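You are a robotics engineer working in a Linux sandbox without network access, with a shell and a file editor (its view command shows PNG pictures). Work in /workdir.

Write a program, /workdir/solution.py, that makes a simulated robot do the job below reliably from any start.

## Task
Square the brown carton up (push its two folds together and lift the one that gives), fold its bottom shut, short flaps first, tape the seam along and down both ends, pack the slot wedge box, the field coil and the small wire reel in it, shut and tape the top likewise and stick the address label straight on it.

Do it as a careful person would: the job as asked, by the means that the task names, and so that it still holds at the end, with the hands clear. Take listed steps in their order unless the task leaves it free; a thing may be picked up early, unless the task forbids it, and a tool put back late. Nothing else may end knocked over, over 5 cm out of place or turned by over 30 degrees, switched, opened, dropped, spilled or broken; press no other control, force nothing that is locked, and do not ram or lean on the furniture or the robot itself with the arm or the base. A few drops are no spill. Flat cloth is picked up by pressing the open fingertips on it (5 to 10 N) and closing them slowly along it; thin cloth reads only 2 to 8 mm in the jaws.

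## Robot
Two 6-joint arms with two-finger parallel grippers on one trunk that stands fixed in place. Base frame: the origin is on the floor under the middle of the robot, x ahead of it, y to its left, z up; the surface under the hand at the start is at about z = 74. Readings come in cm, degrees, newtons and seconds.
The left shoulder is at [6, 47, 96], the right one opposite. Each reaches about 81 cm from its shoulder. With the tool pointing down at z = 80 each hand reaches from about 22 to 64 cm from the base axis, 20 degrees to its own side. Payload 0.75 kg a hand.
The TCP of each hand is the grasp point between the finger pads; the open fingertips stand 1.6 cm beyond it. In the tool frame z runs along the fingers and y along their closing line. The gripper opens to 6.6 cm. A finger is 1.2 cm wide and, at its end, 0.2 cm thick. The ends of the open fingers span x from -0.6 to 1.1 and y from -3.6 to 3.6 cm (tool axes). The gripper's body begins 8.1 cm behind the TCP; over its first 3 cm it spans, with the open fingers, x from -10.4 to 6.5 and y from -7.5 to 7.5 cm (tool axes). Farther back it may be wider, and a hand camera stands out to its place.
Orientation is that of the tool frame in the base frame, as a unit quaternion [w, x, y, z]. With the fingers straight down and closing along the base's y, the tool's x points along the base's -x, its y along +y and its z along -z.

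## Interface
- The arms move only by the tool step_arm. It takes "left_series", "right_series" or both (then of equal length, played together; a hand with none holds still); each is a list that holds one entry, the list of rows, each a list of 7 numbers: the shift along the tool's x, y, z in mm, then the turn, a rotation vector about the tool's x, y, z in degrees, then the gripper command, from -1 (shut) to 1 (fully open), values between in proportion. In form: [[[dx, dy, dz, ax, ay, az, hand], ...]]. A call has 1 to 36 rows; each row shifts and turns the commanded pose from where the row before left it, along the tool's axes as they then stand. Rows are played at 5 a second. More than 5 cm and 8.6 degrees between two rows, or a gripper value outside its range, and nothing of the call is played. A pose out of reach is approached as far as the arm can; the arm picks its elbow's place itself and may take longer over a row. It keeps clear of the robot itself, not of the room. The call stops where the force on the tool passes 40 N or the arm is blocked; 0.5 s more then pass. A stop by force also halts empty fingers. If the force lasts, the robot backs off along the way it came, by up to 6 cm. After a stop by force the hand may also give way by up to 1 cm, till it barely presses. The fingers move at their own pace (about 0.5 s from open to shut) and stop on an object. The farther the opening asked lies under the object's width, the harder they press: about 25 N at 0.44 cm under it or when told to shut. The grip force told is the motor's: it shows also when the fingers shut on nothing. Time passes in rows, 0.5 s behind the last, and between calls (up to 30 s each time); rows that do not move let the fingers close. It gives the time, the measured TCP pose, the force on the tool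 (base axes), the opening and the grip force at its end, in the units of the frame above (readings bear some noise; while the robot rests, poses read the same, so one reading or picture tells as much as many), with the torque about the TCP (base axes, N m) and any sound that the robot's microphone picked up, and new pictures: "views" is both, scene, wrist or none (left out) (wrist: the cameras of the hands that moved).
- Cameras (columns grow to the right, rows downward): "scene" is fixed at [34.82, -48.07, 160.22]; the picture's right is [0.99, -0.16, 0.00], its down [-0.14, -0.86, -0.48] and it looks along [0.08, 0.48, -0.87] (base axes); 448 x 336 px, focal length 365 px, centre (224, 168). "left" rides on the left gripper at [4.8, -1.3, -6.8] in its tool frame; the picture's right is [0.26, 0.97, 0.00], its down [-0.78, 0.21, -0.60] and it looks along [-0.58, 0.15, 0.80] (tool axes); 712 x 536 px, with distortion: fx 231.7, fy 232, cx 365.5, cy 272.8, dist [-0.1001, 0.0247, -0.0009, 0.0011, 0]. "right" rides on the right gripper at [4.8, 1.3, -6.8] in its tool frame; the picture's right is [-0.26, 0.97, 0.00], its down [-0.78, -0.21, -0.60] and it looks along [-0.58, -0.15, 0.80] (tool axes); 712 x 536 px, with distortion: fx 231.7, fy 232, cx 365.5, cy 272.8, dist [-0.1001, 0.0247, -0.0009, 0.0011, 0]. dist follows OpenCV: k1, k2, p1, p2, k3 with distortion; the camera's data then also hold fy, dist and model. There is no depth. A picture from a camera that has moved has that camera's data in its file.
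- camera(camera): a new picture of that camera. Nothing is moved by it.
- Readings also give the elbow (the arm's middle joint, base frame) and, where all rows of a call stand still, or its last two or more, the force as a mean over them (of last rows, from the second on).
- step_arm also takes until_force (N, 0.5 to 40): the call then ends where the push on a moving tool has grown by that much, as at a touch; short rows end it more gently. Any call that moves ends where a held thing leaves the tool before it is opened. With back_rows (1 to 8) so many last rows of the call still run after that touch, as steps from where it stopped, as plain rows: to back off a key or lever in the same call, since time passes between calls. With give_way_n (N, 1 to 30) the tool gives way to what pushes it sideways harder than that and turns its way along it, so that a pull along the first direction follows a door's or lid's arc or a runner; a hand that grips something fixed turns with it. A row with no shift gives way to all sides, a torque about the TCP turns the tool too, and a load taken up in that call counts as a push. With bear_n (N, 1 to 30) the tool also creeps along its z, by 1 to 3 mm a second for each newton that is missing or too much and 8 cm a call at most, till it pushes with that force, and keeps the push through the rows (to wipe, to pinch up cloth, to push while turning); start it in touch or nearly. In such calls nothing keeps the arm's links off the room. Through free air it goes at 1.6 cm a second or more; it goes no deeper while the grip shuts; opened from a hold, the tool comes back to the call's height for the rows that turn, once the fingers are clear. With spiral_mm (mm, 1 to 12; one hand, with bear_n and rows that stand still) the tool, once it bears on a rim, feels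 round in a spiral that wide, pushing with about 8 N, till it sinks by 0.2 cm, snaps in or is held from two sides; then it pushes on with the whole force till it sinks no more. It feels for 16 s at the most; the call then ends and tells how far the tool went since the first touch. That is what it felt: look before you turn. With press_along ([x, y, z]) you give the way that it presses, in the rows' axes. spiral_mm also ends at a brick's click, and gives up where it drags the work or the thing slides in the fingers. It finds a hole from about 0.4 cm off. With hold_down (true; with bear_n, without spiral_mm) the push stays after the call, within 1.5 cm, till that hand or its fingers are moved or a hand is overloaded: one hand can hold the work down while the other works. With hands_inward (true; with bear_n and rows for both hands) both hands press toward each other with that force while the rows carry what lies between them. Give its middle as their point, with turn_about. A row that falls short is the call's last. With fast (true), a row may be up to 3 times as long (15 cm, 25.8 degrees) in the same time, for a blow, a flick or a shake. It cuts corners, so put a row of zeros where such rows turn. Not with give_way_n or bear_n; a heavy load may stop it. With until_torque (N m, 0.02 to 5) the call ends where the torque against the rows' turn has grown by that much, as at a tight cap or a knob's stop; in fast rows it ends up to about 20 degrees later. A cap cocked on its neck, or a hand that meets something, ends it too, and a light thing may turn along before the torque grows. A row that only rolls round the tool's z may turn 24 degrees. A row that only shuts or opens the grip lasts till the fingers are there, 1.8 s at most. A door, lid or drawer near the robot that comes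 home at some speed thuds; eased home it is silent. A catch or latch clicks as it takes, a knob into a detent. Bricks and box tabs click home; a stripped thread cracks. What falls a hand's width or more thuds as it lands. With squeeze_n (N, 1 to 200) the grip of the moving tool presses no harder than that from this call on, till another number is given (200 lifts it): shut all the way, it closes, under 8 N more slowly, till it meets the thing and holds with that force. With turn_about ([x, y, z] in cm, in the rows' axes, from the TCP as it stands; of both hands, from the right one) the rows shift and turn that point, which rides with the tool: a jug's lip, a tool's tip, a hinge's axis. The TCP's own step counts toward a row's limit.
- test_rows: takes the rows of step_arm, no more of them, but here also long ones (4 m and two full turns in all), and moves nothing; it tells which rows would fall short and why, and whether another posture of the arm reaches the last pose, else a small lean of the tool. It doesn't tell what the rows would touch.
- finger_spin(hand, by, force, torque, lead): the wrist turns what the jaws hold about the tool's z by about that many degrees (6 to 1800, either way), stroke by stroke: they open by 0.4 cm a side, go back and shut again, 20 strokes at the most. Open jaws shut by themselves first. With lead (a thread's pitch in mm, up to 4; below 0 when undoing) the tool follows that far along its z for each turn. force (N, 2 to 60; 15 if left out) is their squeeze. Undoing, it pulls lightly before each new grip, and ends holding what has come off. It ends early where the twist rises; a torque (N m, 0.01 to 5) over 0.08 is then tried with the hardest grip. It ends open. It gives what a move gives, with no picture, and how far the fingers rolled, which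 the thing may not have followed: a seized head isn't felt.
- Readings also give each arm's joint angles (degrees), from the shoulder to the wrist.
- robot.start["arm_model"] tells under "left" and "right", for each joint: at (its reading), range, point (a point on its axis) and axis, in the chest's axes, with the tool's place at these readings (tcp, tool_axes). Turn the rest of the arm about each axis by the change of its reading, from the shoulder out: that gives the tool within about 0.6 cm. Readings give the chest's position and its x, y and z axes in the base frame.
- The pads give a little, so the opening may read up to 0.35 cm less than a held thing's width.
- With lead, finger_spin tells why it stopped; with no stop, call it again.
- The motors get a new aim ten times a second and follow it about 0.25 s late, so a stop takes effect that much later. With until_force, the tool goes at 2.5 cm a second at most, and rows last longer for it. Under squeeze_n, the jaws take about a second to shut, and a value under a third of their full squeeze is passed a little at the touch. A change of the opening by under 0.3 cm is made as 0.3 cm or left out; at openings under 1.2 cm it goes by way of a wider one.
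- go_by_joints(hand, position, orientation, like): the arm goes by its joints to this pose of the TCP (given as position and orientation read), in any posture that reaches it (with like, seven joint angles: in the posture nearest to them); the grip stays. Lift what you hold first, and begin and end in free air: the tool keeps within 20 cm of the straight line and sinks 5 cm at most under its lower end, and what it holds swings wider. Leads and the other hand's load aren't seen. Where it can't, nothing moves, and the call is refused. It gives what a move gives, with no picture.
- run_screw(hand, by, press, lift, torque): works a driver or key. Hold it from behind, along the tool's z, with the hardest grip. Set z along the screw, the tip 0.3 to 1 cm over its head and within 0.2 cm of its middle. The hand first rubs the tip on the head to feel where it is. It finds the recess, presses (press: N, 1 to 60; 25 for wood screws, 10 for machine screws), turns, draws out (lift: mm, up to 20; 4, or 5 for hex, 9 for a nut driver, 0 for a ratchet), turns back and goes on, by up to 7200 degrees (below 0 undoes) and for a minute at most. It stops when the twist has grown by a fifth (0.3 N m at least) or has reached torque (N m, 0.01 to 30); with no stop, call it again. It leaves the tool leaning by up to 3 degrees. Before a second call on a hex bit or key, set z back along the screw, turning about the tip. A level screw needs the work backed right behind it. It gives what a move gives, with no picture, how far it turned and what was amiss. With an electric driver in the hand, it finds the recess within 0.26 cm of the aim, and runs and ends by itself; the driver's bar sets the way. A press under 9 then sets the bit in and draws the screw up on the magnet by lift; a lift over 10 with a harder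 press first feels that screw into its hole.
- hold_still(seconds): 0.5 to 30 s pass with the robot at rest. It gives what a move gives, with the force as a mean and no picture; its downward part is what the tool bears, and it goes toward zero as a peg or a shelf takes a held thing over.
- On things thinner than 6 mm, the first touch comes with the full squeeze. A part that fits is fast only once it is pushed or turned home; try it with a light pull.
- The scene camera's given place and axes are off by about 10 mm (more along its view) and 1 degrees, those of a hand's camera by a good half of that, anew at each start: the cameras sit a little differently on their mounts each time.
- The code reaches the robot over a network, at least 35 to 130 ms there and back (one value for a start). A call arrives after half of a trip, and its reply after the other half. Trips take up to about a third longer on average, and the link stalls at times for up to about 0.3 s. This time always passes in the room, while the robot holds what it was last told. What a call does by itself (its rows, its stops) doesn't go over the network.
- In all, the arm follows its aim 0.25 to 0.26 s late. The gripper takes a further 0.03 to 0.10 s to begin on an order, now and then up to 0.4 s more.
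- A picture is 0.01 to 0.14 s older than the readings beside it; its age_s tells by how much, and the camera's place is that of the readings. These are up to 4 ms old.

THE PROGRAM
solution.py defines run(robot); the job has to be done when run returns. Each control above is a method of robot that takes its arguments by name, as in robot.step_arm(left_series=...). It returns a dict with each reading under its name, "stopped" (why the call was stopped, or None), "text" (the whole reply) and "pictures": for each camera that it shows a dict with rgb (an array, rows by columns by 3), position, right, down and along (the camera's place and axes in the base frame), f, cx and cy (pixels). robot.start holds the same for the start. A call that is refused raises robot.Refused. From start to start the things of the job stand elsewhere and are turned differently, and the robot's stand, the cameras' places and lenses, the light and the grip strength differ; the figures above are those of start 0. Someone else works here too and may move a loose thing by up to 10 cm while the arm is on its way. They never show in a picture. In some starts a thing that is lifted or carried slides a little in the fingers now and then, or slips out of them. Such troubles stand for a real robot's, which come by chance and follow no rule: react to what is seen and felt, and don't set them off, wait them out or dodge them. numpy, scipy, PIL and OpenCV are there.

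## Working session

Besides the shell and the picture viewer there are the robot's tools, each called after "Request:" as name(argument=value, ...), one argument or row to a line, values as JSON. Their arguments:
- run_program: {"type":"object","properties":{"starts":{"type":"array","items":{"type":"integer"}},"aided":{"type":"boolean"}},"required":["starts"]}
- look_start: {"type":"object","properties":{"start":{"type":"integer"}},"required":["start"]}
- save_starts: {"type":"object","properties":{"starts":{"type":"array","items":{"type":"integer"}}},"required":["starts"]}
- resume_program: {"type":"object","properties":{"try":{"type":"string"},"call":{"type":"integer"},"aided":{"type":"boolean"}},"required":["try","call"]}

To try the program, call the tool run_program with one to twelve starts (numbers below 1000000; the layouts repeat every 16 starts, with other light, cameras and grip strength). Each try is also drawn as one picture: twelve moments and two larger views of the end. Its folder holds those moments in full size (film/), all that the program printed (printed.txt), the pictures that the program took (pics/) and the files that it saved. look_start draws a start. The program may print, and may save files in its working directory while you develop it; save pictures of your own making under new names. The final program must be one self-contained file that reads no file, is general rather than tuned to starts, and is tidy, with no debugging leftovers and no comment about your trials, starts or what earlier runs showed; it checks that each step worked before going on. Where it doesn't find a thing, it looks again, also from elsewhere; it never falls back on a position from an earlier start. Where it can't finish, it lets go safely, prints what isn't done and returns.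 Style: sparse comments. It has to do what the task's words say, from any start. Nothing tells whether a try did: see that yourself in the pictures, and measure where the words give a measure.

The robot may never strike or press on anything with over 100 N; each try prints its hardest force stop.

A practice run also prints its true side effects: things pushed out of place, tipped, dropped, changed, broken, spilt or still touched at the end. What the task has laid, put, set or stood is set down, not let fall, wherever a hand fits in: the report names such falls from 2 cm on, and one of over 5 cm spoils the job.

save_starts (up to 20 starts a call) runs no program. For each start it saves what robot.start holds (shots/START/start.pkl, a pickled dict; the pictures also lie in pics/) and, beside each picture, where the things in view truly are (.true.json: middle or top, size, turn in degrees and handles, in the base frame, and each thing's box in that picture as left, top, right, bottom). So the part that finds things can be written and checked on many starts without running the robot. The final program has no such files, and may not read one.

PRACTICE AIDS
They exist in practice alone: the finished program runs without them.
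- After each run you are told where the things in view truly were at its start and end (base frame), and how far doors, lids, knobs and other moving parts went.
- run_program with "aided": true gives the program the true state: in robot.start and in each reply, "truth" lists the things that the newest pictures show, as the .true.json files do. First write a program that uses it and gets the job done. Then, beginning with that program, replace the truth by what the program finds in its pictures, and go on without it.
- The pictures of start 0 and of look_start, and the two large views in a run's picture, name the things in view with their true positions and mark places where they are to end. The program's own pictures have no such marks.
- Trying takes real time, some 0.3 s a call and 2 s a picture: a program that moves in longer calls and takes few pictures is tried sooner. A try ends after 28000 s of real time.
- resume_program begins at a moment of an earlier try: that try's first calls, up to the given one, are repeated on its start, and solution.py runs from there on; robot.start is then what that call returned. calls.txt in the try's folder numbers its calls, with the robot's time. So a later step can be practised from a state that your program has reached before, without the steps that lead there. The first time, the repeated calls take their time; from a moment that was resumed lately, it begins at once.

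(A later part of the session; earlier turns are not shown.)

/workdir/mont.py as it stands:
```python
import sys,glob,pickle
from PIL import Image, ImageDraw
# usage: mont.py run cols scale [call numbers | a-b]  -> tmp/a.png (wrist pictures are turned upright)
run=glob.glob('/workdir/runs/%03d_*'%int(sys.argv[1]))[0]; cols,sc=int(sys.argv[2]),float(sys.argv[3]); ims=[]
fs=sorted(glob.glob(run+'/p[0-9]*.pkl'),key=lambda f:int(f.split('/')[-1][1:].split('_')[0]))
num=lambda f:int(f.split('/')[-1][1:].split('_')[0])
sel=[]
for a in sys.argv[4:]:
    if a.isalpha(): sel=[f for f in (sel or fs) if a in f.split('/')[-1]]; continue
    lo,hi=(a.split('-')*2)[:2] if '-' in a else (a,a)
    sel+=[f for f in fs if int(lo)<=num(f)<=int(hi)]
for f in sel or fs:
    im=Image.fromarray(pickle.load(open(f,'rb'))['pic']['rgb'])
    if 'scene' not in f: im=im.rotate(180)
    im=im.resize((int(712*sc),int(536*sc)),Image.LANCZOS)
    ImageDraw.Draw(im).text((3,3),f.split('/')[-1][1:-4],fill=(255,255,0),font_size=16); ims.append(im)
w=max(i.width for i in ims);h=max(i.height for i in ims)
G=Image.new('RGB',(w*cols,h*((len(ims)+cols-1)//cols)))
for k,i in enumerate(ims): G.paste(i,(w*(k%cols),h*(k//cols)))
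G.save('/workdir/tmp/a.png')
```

```bash
cd /workdir && cat exp.py harness.py dry.py ed.py lg.sh tp.sh off.py
```

```text
from harness import *
ALL=['survey','make_room','square_up','stand_up','set_in_place','fold','tape','turn_over','stand_up','pack','fold','tape','label']
def run(robot): drive(robot, ALL)
"""Runs job steps with logging and checkpoints."""
from dev import *
from job import *
import traceback
DRY='dry' in sys.argv[0]
def overlay(s,model,v):
    im=np.ascontiguousarray(s.rgb.copy())
    for faces,col,hid in model(v):
        L=Outline(s,faces,.6)
        if not len(L.t): continue
        sh,f,seen=L.match(s,col,.45,hid)
        for u,a,b in zip(L.uv,f,seen): cv2.circle(im,(int(round(u[0])),int(round(u[1]))),1,(0,255,0) if a else (255,0,0) if b else (0,128,255),-1)
    return im if im.shape[1]<700 else im[::-1,::-1]
class Dev(Job):
    def note(s,text,*cams):
        for c in cams or ('scene',): s.shot(c)
        T=s.robot.fresh; c=T.get('brown carton') or {}
        print('   ~',text,'#%d'%s.robot.n,s.robot.angles(),'lag',*[f1(s.aim(h).p-s.at(h).p) for h in HANDS],s.extra(text),flush=True)
    def extra(s,text):
        T=s.robot.fresh
        if s.load['right'] is not None and 'blue tape gun' in T:
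            t=T['blue tape gun']; G=s.at('right')@s.held.inv(); c=vec(*t['centre']); a=G.R@vec(-9.4,-1.67,0); b=vec(*t['handles'][0])-c
            R=from_rotvec(np.degrees(np.cross(unit(a),unit(b))))@G.R; B=s.true_top()
            return 'ROLLER read %s true %s tq %.1f'%(f1(s.top.inv()@(G@ROLLER)),f1(B.inv()@(c+R@ROLLER)),np.dot(s.last['right_wrist_torque'],B.R[:,1]))
        if text in('release','packed'): return 'GOODS '+' '.join('%s %s/%.0f'%(k[:5],f1(s.true_top().inv()@vec(*t['centre'])+10.3*Z),t['tilt']) for k,t in T.items() if k[:2] in('sl','fi','sm'))
        if 'address label' in T and text in('peeled','aligned','pressed','done'):
            t=T['address label']; B=s.true_top(); return 'LABEL %s yaw %.0f tilt %.0f z %s'%(f1(B.inv()@vec(*t['centre'])),wrap(t['yaw']+90-heading(B.R[:,0]),180),t['tilt'],t.get('foot_top_z'))
        return ''
    def true_top(s):
        T=s.robot.truth
        if 'left wall' not in T or 'right wall' not in T: return s.top
        l,r=vec(*T['left wall']['centre']),vec(*T['right wall']['centre']); c=(l+r)/2; a=s.box[2]+wrap(heading(l-r)-s.box[2],180)
        return Pose((c[0],c[1],s.top.p[2]),rot(Z,a))
    def shot(s,camera,pic=None):
        sh=super().shot(camera,pic); sh.n=s.robot.n; sh.cam=camera
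        if pic is None: pickle.dump(dict(errors=s.errors,white=s.white),open('e%03d.pkl'%sh.n,'wb'))
        return sh
    def true_of(s,fit):
        T=s.robot.truth; v=fit.values
        if len(v)==8 and 'left wall' in T: B=s.true_top(); return 'TRUE %s %s'%(f1([*B.p[:2],heading(B.R[:,0])%360]),s.robot.angles().split('|')[0])
        if len(v)==3:
            k=min(T,key=lambda k: np.hypot(*(vec(*T[k]['centre'][:2])-v[:2])) if 'centre' in T[k] and 'yaw' in T[k] else 99,default=None)
            if k: return 'TRUE %s %s %.0f'%(k[:9],f1(T[k]['centre'][:2]),T[k]['yaw'])
        if len(v)==4 and 'left wall' in T and 'right wall' in T:
            l,r=vec(*T['left wall']['centre']),vec(*T['right wall']['centre']); return 'TRUE mid %s %.0f %s'%(f1((l+r)/2),90+wrap(heading(l-r)-90,180),s.robot.angles().split('|')[0])
        return ''
    def report(s,fit,model):
        name=getattr(model,'__name__','?').replace('<lambda>','box')
        print('   FIT',name,[x.n for x in fit.shots],f1(fit.values),'grade %.2f'%fit.grade,fit.grades.tolist(),'surprise %.0f'%fit.surprise,s.true_of(fit),flush=True)
        if not DRY:
            ims=[cv2.resize(np.ascontiguousarray(overlay(x,model,fit.values)),(534,402),interpolation=cv2.INTER_AREA) for x in fit.shots]
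            cv2.imwrite('fit%03d_%s.jpg'%(s.robot.n,name),np.hstack(ims)[...,::-1])
class Dry(Dev):
    def see_gun_in_hand(s): s.hold_gun((offset(vec(0,0,0,0,float(os.environ.get('PIV',0)),0))@GRIP.inv()).inv()); return min(abs(float(os.environ.get('PIV',0)))/16,1)
    def peel_label(s):
        import job; F=job.Fit
        job.Fit=lambda *a,**k: type('F',(),dict(grade=1,values=np.zeros(6)))
        try: return Dev.peel_label(s)
        finally: job.Fit=F
    def see_box(s,*f,**k): pass
    def pinched(s): return True
    def taped(s): Dev.taped(s); return True
    def in_carton(s,*a): Dev.in_carton(s,*a); return True
    def width(s,h): return {'take_gun':2.2,'pack_one':4,'holding':4,'carry':4}.get(sys._getframe(1).f_code.co_name,Dev.width(s,h))
    def note(s,*a): pass
    def learn_mount(s,*a): pass
    def report(s,*a): pass
    def find(s,shots,model,guess,*a,**k): g=np.atleast_2d(np.array(guess,float)); return g[len(g)*3//4].copy()
def drive(robot,steps,resume=None,cls=None):
    cls=cls or Dev
    if not DRY: sys.stdout=open('log.txt','w')
    if DRY: cls=type('D',(Dry,cls),{}) if cls is not Dev else Dry
    if resume is None: spy=Spy(robot); job=cls(spy)
    else:
        d=pickle.load(open(glob.glob('/workdir/runs/%s*/ck_%s.pkl'%resume)[0],'rb'))
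        spy=Spy(robot,d['n']); job=cls.__new__(cls); job.__dict__.update(d['rig']); job.robot=spy; job.heard=[]; spy.truth={**d['truth'],**spy.truth}
        if DRY: robot.load(job.last); robot.n=spy.n; robot.P=dict(job.wanted); job.asked=dict(job.wanted); print('resume at call',spy.n,file=sys.stderr)
    for name in steps:
        tag=name+('2' if job.lower and name!='turn_over' else '')
        print('>>',tag,flush=True); t=time.process_time()
        try: getattr(job,name)()
        except (Failed,robot.Refused) as e:
            print('FAILED',name,e,traceback.format_exc().split('\n')[-7:-1] if DRY else '',file=sys.stderr if DRY else sys.stdout); break
        print('   cpu %.1f'%(time.process_time()-t),end=' '); ck(job,tag)
    sys.stdout.flush(); return job
"""Offline dry run of exp.py on ideal kinematics: python3 dry.py START"""
import sys, os, json, pickle, io, contextlib, traceback
sys.path.insert(0,'/workdir')
import dev, core
from core import *
class Mock:
    class Refused(Exception): pass
    def __init__(s,i):
        s.start=pickle.load(open(f'/workdir/shots/{i}/start.pkl','rb')); T={}
        for c in ('scene','left','right'):
            for t in json.load(open(f'/workdir/shots/{i}/pics/000_{c}.true.json'))['things']: T[t['name']]=t
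        s.start['truth']=list(T.values()); s.r=dict(s.start); s.r['text']=''; s.pics=s.r.pop('pictures'); s.n=0; s.rows=0
        s.load(s.start)
    def load(s,r):
        s.r.update({k:v for k,v in r.items() if k not in('pictures','text')}); s.P={};s.q={}
        for h in HANDS:
            w,x,y,z=r[h+'_orientation']; s.P[h]=Pose(r[h+'_position'],Rotation.from_quat([x,y,z,w]).as_matrix()); s.q[h]=np.delete(r[h+'_joint angles'],2)
    def out(s):
        s.n+=1; s.r['stopped']=None
        for h in HANDS:
            x,y,z,w=Rotation.from_matrix(s.P[h].R).as_quat(); s.r[h+'_position']=list(s.P[h].p); s.r[h+'_orientation']=[w,x,y,z]; s.r[h+'_joint angles']=list(np.insert(s.q[h],2,0))
        return dict(s.r)
    def step_arm(s,**kw):
        for h in HANDS:
            worst=(99,); jump=0; low=99
            for row in kw.get(h+'_series',[[]])[0]:
                assert np.linalg.norm(row[:3])<=50.01 and np.linalg.norm(row[3:6])<=8.6
                s.P[h]=s.P[h]@Pose(vec(*row[:3])/10,from_rotvec(row[3:6])); q=joints_for(h,s.P[h],s.q[h]); m=joint_room(q)
                if m<worst[0]: worst=(m,s.P[h].p,q)
                if q is not None: jump=max(jump,abs(q-s.q[h]).max()); s.q[h]=q; low=min(low,q[1])
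                s.r[h+'_gripper_width']=3.3*(row[6]+1) if row[6]>-1 else 4
            if worst[0]<4 or jump>22 or low<(-12 if h=='left' else -26): print('DRY call',s.n+1,h,'room/pos/q',*worst,'jump %.0f q2 %.0f'%(jump,low),file=sys.stderr)
        s.rows+=max(len(kw.get(h+'_series',[[]])[0]) for h in HANDS)
        return s.out()
    def go_by_joints(s,hand,position,orientation,like=None):
        w,x,y,z=orientation; s.P[hand]=Pose(position,Rotation.from_quat([x,y,z,w]).as_matrix())
        q=joints_for(hand,s.P[hand],s.q[hand] if like is None else np.delete(like,2))
        if joint_room(q)<3: print('DRY jump',hand,q,file=sys.stderr)
        if q is not None: s.q[hand]=q
        return s.out()
    def hold_still(s,**kw): return s.out()
    def test_rows(s,**kw): return s.out()
    def camera(s,camera): s.n+=1; return dict(text='',pictures={camera:s.pics[camera]},truth=s.start['truth'])
if __name__=='__main__':
    os.makedirs('/workdir/tmp/dry',exist_ok=True); os.chdir('/workdir/tmp/dry')
    core.STICTION*=0; core.SAG*=0
    m=Mock(int(sys.argv[1]))
    import exp
    with contextlib.redirect_stdout(io.StringIO() if len(sys.argv)<3 else sys.stdout): exp.run(m)
    print('dry ok: calls',m.n,'rows',m.rows)
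def sub(f, a, b, n=1):
    s=open(f).read(); assert s.count(a)>=1, (f,a); assert n!=1 or s.count(a)==1, (f,a,s.count(a)); open(f,'w').write(s.replace(a,b))
def method(f, name, text):
    """replace a method of a class by text"""
    import re
    s=open(f).read(); m=re.search(r'    def %s\(.*?(?=\n\n    (?:def |# ---|@)|\n\n\n|\Z)'%name, s, re.S); assert m, name
    open(f,'w').write(s[:m.start()]+text.strip('\n')+s[m.end():])
#!/bin/bash
# lg.sh RUN [pattern] [width]
for d in /workdir/runs/$1_start*; do echo "=== $(basename $d)"; grep -E "${2:-~|FIT|FAILED|stopped|Error}" $d/log.txt | cut -c1-${3:-170}; done
#!/bin/bash
# tp.sh RUN START [stage] : compact taping log
awk '/^>> '${3:-tape2}'$/,/checkpoint '${3:-tape2}' /' /workdir/runs/$1_start$2/log.txt | grep -E "heard|~ (start|wall|landed|bear|beyond|down|cut|signs)|stopped" | sed -E 's/^#([0-9]+) .*heard: (.*)/ {\2}/; s/^#([0-9]+) .*stopped(.{0,50}).*/ {STOP\2}/; s/^ +~ signs.*/\n/; s/^ +~ (\w+) #.*true (\[[^]]*\]) tq (.*)/ \1\2\3/' | tr -d '\n' | sed 's/ start/\n start/g; s/rip, /r/g; s/rip/r/g'; echo
"""offline access to a run's shots"""
from harness import *
def folder(run,st=None): return glob.glob('/workdir/runs/%03d_start%s'%(run,'*' if st is None else st))[0]
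def load(run,st,n,errors=None):
    d=folder(run,st); f=glob.glob(d+'/p%03d_*.pkl'%n)[0]; cam=f.split('_')[-1][:-4]; p=pickle.load(open(f,'rb')); e=pickle.load(open(d+'/e%03d.pkl'%n,'rb'))
    j=Job.__new__(Job); j.last=p['read']; j.errors=errors or e['errors']; j.white=e['white']
    s=j.shot(cam,p['pic']); s.cam=cam; s.n=n; s.job=j; s.truth={t['name'].replace('brown carton ',''):t for t in p['read'].get('truth',[])}; return s
def state(run,st,name):
    d=pickle.load(open(folder(run,st)+'/ck_%s.pkl'%name,'rb')); j=Job.__new__(Job); j.__dict__.update(d['rig']); j.truth=d['truth']; return j
def over(S,model,v,cols=3,sc=.75): show([cv2.resize(np.ascontiguousarray(overlay(s,model,v)),(int(712*sc),int(536*sc)),interpolation=cv2.INTER_AREA) for s in S],cols)
def film(run,st,ns,cols=4,w=400):
    ims=[]
    for n in ns:
        f=glob.glob(folder(run,st)+'/p%03d_*.pkl'%n)[0]; im=pickle.load(open(f,'rb'))['pic']['rgb']; im=im if im.shape[1]<700 else im[::-1,::-1]
        im=cv2.resize(np.ascontiguousarray(im),(w,w*3//4),interpolation=cv2.INTER_AREA); cv2.putText(im,str(n),(4,16),0,.55,(255,255,0),2); ims.append(im)
    show(ims,cols)
```

```bash
cd /workdir && ./tp.sh 081 28 tape; ./tp.sh 081 28 tape2; ./tp.sh 081 29 tape2;  ./tp.sh 081 31 tape2
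```

```text
 start[-18.0 -6.7 5.3]-0.3 {r} wall[-12.2 -0.5 -4.2]0.8 {r} {r} landed[-7.3 -0.0 1.1]-0.3 {r} bear[-4.5 -0.1 1.1]-0.2 {rrr} bear[3.2 -0.1 1.1]0.8 {r} bear[5.6 -0.6 1.1]1.2 {r} beyond[15.1 0.0 -1.8]-0.6 {r} down[11.9 -0.8 -4.5]-1.0 {snap} cut[12.9 -1.0 -4.3]-0.9

 start[-17.8 -7.1 5.1]-0.1 {r} wall[-12.1 -0.4 -5.0]0.7 {r} {r} landed[-7.6 -0.2 1.1]-0.2 {r} bear[-4.6 -0.4 1.2]-0.2 {rrr} bear[4.0 -0.4 1.3]0.6 {r} bear[6.4 -0.2 1.3]0.7 {r} beyond[12.6 -0.3 0.5]-0.5 down[11.4 -0.6 0.5]0.3 {snap} cut[11.9 -0.6 -1.9]-0.5 {rsnap}
 start[-17.8 -7.1 5.2]-0.1 {rsnap, r} wall[-12.1 0.0 -5.4]1.0 {snap, r} {r} landed[-7.0 -0.1 1.2]-0.4 {r} bear[-4.0 -0.2 1.2]-0.1 {rrr} bear[4.4 -0.2 1.2]0.6 {r} bear[6.9 -0.4 1.2]0.8 {r} beyond[12.8 -1.0 0.5]-0.6 down[11.4 -1.2 0.5]0.4 {rsnap} cut[12.0 -1.1 -1.9]-0.3 {rsnap}

 start[-17.9 -5.9 4.8]-0.1 {r} wall[-12.0 -0.3 -5.5]0.7 {snap, r} landed[-7.4 -0.2 1.1]-0.2 {r} bear[-4.5 0.3 1.2]-0.2 {rr} bear[3.3 0.0 1.3]0.5 {r} bear[6.1 -0.2 1.3]0.8 {r} beyond[14.4 -0.2 -1.6]-0.6 {r} down[12.3 -0.1 -4.4]-1.1 {snap, rsnap} cut[13.7 0.0 -4.6]-0.8
 start[-17.5 -6.4 5.0]-0.1 wall[-12.2 -0.2 -5.4]1.0 {rsnap, r} {r} {r} landed[-7.1 -0.4 1.1]-0.4 {r} bear[-3.9 -0.2 1.2]-0.2 {rrrr} bear[3.7 -0.3 1.2]0.5 {r} bear[6.3 -0.3 1.3]0.8 {r} beyond[13.8 -1.1 -0.4]-0.7 {r} down[12.1 -1.7 -3.8]-1.3 {rsnap} cut[12.9 -2.1 -4.3]-1.0

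 start[-17.7 -1.3 4.0]-0.2 {rsnap, r} wall[-12.1 -0.2 -5.4]0.8 {snap, r} {r} {r} landed[-7.4 -0.4 1.1]-0.2 {r} bear[-4.4 -0.2 1.2]-0.3 {rrr} bear[5.4 0.2 1.2]0.1 {r} bear[8.1 -0.1 1.2]0.3 {r} beyond[13.7 -0.1 -0.2]-0.6 {rsnap, r} down[12.1 -0.3 -5.4]-1.2 {snap} cut[13.2 -0.5 -4.6]-0.8
 start[-17.7 -1.3 4.1]-0.1 {rsnap, r} wall[-12.2 -0.6 -5.2]1.1 {snap, r} {r} landed[-7.2 -0.7 1.1]-0.3 {r} bear[-4.4 -0.7 1.2]-0.2 {rrrr} bear[5.5 -0.1 1.3]0.1 {r} bear[8.3 -0.3 1.2]0.4 {r} beyond[13.8 -0.2 -0.2]-0.6 {rsnap, r} down[12.0 -0.4 -5.1]-1.1 {snap} cut[13.5 -0.5 -4.5]-0.8
 start[-17.7 -1.4 4.8]-0.1 {r} wall[-12.3 -0.3 -5.2]0.8 {snap, rsnap, r} {r} landed[-7.0 -0.6 1.1]-0.1 {r} bear[-4.2 -0.3 1.2]-0.2 {rrrr} bear[5.6 0.1 1.2]0.0 {r} bear[8.2 -0.2 1.3]0.5 {r} beyond[13.8 -0.4 -0.3]-0.6 {r} down[12.1 -0.7 -5.0]-1.1 {snap, rsnap} cut[13.2 -0.7 -4.3]-0.9
```

```bash
cd /workdir && for s in 28 29 30 31 32 33 34 35 36 37 38 39; do echo -n "== $s"; ./tp.sh 081 $s tape | cut -c1-420; done; echo ----; for s in 35 ; do ./tp.sh 081 $s tape2; done
```

```text
== 28
 start[-18.0 -6.7 5.3]-0.3 {r} wall[-12.2 -0.5 -4.2]0.8 {r} {r} landed[-7.3 -0.0 1.1]-0.3 {r} bear[-4.5 -0.1 1.1]-0.2 {rrr} bear[3.2 -0.1 1.1]0.8 {r} bear[5.6 -0.6 1.1]1.2 {r} beyond[15.1 0.0 -1.8]-0.6 {r} down[11.9 -0.8 -4.5]-1.0 {snap} cut[12.9 -1.0 -4.3]-0.9
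== 29
 start[-18.0 -6.0 5.0]-0.2 wall[-12.2 -0.6 -4.9]1.0 {r} {r} landed[-7.4 -0.3 1.0]-0.3 {r} bear[-4.4 -0.2 1.1]-0.2 {rrrr} bear[3.2 -0.2 1.2]0.5 {r} bear[5.8 -0.4 1.2]0.8 {r} beyond[15.3 -0.2 -2.4]-0.6 {r} down[12.1 -0.5 -5.5]-1.0 {snap} cut[13.3 -0.6 -4.8]-0.8
== 30
 start[-18.2 -6.1 4.3]-0.2 {r} wall[-12.2 -0.5 -4.6]1.0 {r} {r} landed[-7.4 0.2 1.0]-0.4 {r} bear[-4.3 0.0 1.2]-0.3 {rrr} bear[4.0 0.3 1.1]0.6 {r} bear[6.4 -0.2 1.1]0.7 {r} beyond[12.7 -0.0 -0.3]-0.6 {r} down[11.9 -0.6 -5.0]-1.2 {snap} cut[12.8 -1.0 -4.5]-0.9
== 31
 start[-18.3 -1.5 4.4]-0.3 {r} wall[-12.2 -0.6 -4.8]1.0 {r} {r} {r} landed[-7.7 -0.6 1.0]-0.2 {r} bear[-4.9 -0.5 1.0]-0.2 {rrr} bear[4.1 -0.4 1.2]0.5 {r} bear[6.8 -0.4 1.1]0.7 {r} beyond[13.4 -0.4 -0.6]-0.6 {r} down[11.9 -0.2 -5.3]-1.2 {snap} cut[13.0 -0.5 -4.6]-0.9
== 32
== 33
 start[-18.2 -5.9 5.0]-0.2 {r} wall[-12.2 -0.6 -4.7]0.8 {r} {r} landed[-7.1 -0.3 1.1]-0.3 {r} bear[-4.1 -0.2 1.1]-0.2 {rrr} bear[3.9 -0.0 1.1]0.6 {r} bear[6.3 -0.4 1.2]0.8 {r} beyond[14.9 -0.2 -2.1]-0.6 {r} down[11.9 -0.9 -5.6]-1.3 {snap} cut[13.1 -1.2 -4.4]-0.7
== 34
 start[-17.7 -7.0 4.6]-0.3 {r} wall[-12.2 -0.2 -4.6]0.9 {r} {r} landed[-7.6 0.1 1.2]-0.2 {r} bear[-4.6 0.4 1.1]-0.2 {rrr} bear[4.0 0.1 1.2]0.6 {r} bear[6.3 0.1 1.1]0.7 {r} beyond[12.5 0.1 -0.3]-0.6 {r} down[12.1 -1.3 -5.1]-1.3 {snap} cut[13.0 -1.3 -4.4]-0.9
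== 35
 start[-17.9 -2.1 4.9]-0.2 {r} wall[-12.2 -0.9 -4.3]0.6 {r} {r} landed[-7.2 -0.4 1.0]-0.2 {r} bear[-4.2 -0.6 1.2]-0.2 {rrr} bear[4.0 -0.6 1.1]0.7 {r} bear[6.4 -0.6 1.1]0.9 {r} beyond[13.7 -0.4 -1.0]-0.6 {r} down[12.1 -0.2 -5.1]-1.1 {snap} cut[13.0 -0.4 -4.3]-0.9
== 36
 start[-18.4 -7.3 5.1]-0.3 {r} wall[-12.3 -0.4 -4.6]1.0 {snap, r} landed[-7.5 -0.3 1.1]-0.3 {r} bear[-4.5 -0.5 1.1]-0.2 {rrr} bear[3.1 -0.4 1.2]0.7 {r} bear[5.5 -0.6 1.1]1.1 {r} beyond[14.7 -0.2 -2.1]-0.5 {r} down[12.0 -0.9 -5.3]-1.2 {snap} cut[12.7 -1.4 -4.3]-0.9
== 37
 start[-18.2 -5.8 4.5]-0.2 {r} wall[-12.2 -0.3 -4.3]1.0 {r} {r} landed[-7.4 0.0 1.1]-0.2 {r} bear[-4.5 0.1 1.1]-0.1 {rrr} bear[3.1 0.0 1.1]0.7 {r} bear[5.6 0.2 1.1]1.0 {r} beyond[15.6 0.6 -2.4]-0.6 {r} down[11.9 -0.7 -5.0]-1.2 {snap} cut[13.0 -1.1 -4.3]-0.8
== 38
 start[-17.8 -6.4 5.2]-0.2 {r} wall[-12.1 -0.6 -4.4]1.0 {r} {r} landed[-7.4 -0.0 1.1]-0.3 {r} bear[-4.3 -0.2 1.1]-0.2 {rrrr} bear[4.7 -0.2 1.1]0.6 {r} bear[6.9 -0.3 1.1]0.7 {r} beyond[12.9 -0.1 0.4]-0.6 down[11.5 -0.3 0.4]0.3 {snap, rsnap} cut[12.1 -0.1 -2.1]-0.4 {rsnap}
== 39
 start[-17.8 -7.1 5.6]-0.1 {r} wall[-12.3 -0.4 -4.7]1.1 {r} {r} landed[-7.2 -0.1 1.1]-0.3 {r} bear[-4.3 -0.4 1.1]-0.2 {rrrr} bear[4.3 -0.1 1.1]0.6 {r} bear[6.5 -0.6 1.1]0.8 {r} beyond[12.3 -0.5 0.4]-0.6 down[11.3 -0.7 0.6]0.2 {rsnap, rsnap} cut[12.1 -0.3 -2.1]-0.6 {rsnap}
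----

 start[-17.5 -6.7 4.8]-0.1 {r} wall[-12.1 0.1 -5.0]1.1 {r} {r} landed[-7.6 0.1 1.2]-0.2 {r} bear[-4.7 0.3 1.1]-0.2 {rrr} bear[4.8 0.2 1.2]0.5 {r} bear[6.9 0.1 1.3]0.7 {r} beyond[12.5 -0.0 0.5]-0.6 down[11.6 -0.3 0.4]0.4 {rsnap} cut[12.8 -0.6 -2.5]-0.6
```

```bash
cd /workdir && cat dev.py; ls runs/081_start28 | grep -v -E '^(p|e)[0-9]+' | head -80; sed -n 1,60p runs/081_start28/printed.txt | cut -c1-200
```

```text
"""Development harness: logging, checkpoints."""
import sys, os, pickle, time, glob
sys.path.insert(0, '/workdir')
import numpy as np
from core import *
np.set_printoptions(precision=1, suppress=True, linewidth=200)
STD = ('stops so far','clock','left_','right_','chest','right joints','left joints')
def f1(v): return '[' + ' '.join('%.1f' % x for x in v) + ']'

class Spy:
    def __init__(s, robot, n0=0):
        s._r = robot; s.n = n0; s.start = robot.start; s.Refused = robot.Refused; s.rig = None; s.truth = {}
        s.quiet = False; s.npic = 0; s.log = []
        s._truth(robot.start)
    def _truth(s, r):
        s.fresh = {t['name'].replace('brown carton ', ''): t for t in r.get('truth', [])}
        s.truth.update(s.fresh)
    def __getattr__(s, name):
        fn = getattr(s._r, name)
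        def w(**kw):
            r = fn(**kw); s.n += 1
            s.reads = {**s.__dict__.get('reads', {}), **{k: v for k, v in r.items() if k not in ('pictures', 'text')}}
            if r.get('pictures'):
                s._truth(r)
                for c, p in r['pictures'].items():
                    pickle.dump(dict(pic=p, read=s.reads), open('p%03d_%s.pkl' % (s.n, c), 'wb'))
            hs = [h for h in HANDS if h + '_series' in kw or kw.get('hand') == h]
            extra = [l for l in r['text'].split('\n') if not l.startswith(STD)]
            out = '#%d %s t=%s' % (s.n, name.replace('step_arm', 'mv'), r.get('clock'))
            if name == 'camera': out += ' ' + kw['camera']; extra = []
            for h in hs:
                out += ' | %s%s F[%.0f %.0f %.0f] w%.1f' % (h[0].upper(), f1(r[h + '_position']), *r[h + '_wrist_force'], r[h + '_gripper_width'])
            extra = [e[:150] for e in extra if not e.startswith('pictures')]
            if (not s.quiet and name != 'camera') or extra: print(out, *extra, flush=True)
            return r
        return w
    def angles(s):
        return ' '.join('%s=%.4g' % (''.join(w[0] if i else w[:2] for i, w in enumerate(k.split())), t['now']) for k, t in sorted(s.fresh.items()) if 'now' in t and abs(t['now']) > 2.5 and (abs(t['now'] - 90) > 2.7 or 'top' in k)) + ' | ' + ' '.join('%s %s yaw %.0f tilt %.0f' % (k[-6:], f1(t['centre']), t['yaw'], t['tilt']) for k, t in s.fresh.items() if k in ('brown carton', 'blue tape gun'))

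def begin(robot, resume=None):
    """resume=(run folder prefix, checkpoint name)"""
    if resume is None:
        spy = Spy(robot); rig = Rig(spy); rig.mem = {}
    else:
        d = pickle.load(open(glob.glob('/workdir/runs/%s*/ck_%s.pkl' % resume)[0], 'rb'))
        spy = Spy(robot, d['n']); rig = Rig.__new__(Rig); rig.__dict__.update(d['rig']); rig.robot = spy
        rig.__dict__.setdefault('load',{h:None for h in HANDS})
        spy.truth = {**d['truth'], **spy.truth}
    return rig, spy

def ck(rig, name):
    d = {k: v for k, v in rig.__dict__.items() if k != 'robot'}
    d['last'] = {k: v for k, v in d['last'].items() if k != 'pictures'}
    pickle.dump(dict(n=rig.robot.n, rig=d, truth=rig.robot.truth), open('ck_%s.pkl' % name, 'wb'))
    print('== checkpoint', name, 'call', rig.robot.n, flush=True)

def err(rig, h):
    a, m = rig.aim[h], rig.at(h)
    return '%s err %s %s q %s' % (h, f1(m.p - a.p), f1(rotvec(m.R @ a.R.T)), np.round(rig.joints(h)))

def look(rig, *cams):
    for c in cams or ('scene',): rig.picture(c)
    print('   #%d' % rig.robot.n, rig.robot.angles(), flush=True)

def loadpic(run, n):
    f = glob.glob('/workdir/runs/%03d_*/p%03d_*.pkl' % (run, n))[0]
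    d = pickle.load(open(f, 'rb')); return View(d['pic']), d['read']
def readpose(r, h):
    w, x, y, z = r[h + '_orientation']; return Pose(r[h + '_position'], Rotation.from_quat([x, y, z, w]).as_matrix())
def plane(view, o, a, b, ra, rb, sc, gamma=1, step=2):
    """picture resampled on the plane o + a*s + b*t, with a grid"""
    S, T = np.meshgrid(np.arange(ra[0], ra[1], 1 / sc), np.arange(rb[0], rb[1], 1 / sc))
    im = view.sample(o + S[..., None] * a + T[..., None] * b)
    im = np.ascontiguousarray((255 * (im / 255.) ** gamma).astype(np.uint8))
    ov = im.copy()
    for s in range(int(np.ceil(ra[0] / step)) * step, int(ra[1]), step):
        x = int((s - ra[0]) * sc); cv2.line(ov, (x, 0), (x, 9999), (0, 255, 0), 1); cv2.putText(im, str(s), (x + 2, 12), 0, .4, (255, 255, 0))
    for t in range(int(np.ceil(rb[0] / step)) * step, int(rb[1]), step):
        y = int((t - rb[0]) * sc); cv2.line(ov, (0, y), (9999, y), (0, 255, 0), 1); cv2.putText(im, str(t), (0, y - 2), 0, .4, (255, 255, 0))
    return np.where(ov.sum(2, keepdims=True) == 255, (im * .7 + ov * .3), im).astype(np.uint8)
def show(ims, cols=None, name='a'):
    cols = cols or len(ims); h = max(i.shape[0] for i in ims); w = max(i.shape[1] for i in ims)
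    G = np.zeros((h * ((len(ims) + cols - 1) // cols), w * cols, 3), np.uint8)
    for k, i in enumerate(ims): G[h * (k // cols):h * (k // cols) + i.shape[0], w * (k % cols):w * (k % cols) + i.shape[1]] = i if i.ndim == 3 else i[..., None]
    cv2.imwrite('/workdir/tmp/%s.png' % name, G[..., ::-1])
def crops(run, items, sc=2, cols=None, gamma=1, flip=False):
    """items: (call, x0,y0,x1,y1) in the picture as mont.py shows it (wrist pictures turned by 180)"""
    ims = []
    for n, x0, y0, x1, y1 in items:
        v, r = loadpic(run, n); im = v.rgb[::-1, ::-1] if flip else v.rgb
        im = cv2.resize(np.ascontiguousarray(im[y0:y1, x0:x1]), None, fx=sc, fy=sc, interpolation=cv2.INTER_CUBIC)
        im = (255 * (im / 255.) ** gamma).astype(np.uint8)
        cv2.putText(im, str(n), (4, 16), 0, .55, (255, 255, 0), 2); ims.append(im)
    show(ims, cols)
calls.txt
ck_fold.pkl
ck_fold2.pkl
ck_label2.pkl
ck_make_room.pkl
ck_pack2.pkl
ck_set_in_place.pkl
ck_square_up.pkl
ck_stand_up.pkl
ck_stand_up2.pkl
ck_survey.pkl
ck_tape.pkl
ck_tape2.pkl
ck_turn_over.pkl
film
film.png
fit004_flat_carton.jpg
fit008_board.jpg
fit008_box.jpg
fit008_feeder.jpg
fit008_flat_carton.jpg
fit008_lying_gun.jpg
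fit012_flat_carton.jpg
fit020_flat_carton.jpg
fit028_flat_carton.jpg
fit054_box.jpg
fit059_box.jpg
fit071_box.jpg
fit079_box.jpg
fit083_box.jpg
fit096_box.jpg
fit104_box.jpg
fit107_lying_gun.jpg
fit118_box.jpg
fit158_box.jpg
fit164_box.jpg
fit176_box.jpg
fit181_box.jpg
fit193_box.jpg
fit201_box.jpg
fit209_box.jpg
fit213_box.jpg
fit220_box.jpg
fit228_box.jpg
fit232_box.jpg
fit239_box.jpg
fit247_box.jpg
fit251_box.jpg
fit258_box.jpg
fit266_box.jpg
fit271_box.jpg
fit284_box.jpg
fit291_box.jpg
fit294_lying_gun.jpg
fit307_box.jpg
fit348_box.jpg
fit353_lying_gun.jpg
fit365_box.jpg
fit406_box.jpg
fit411_feeder.jpg
fit424_box.jpg
fit447_box.jpg
log.txt
pics
printed.txt
solution.py
```

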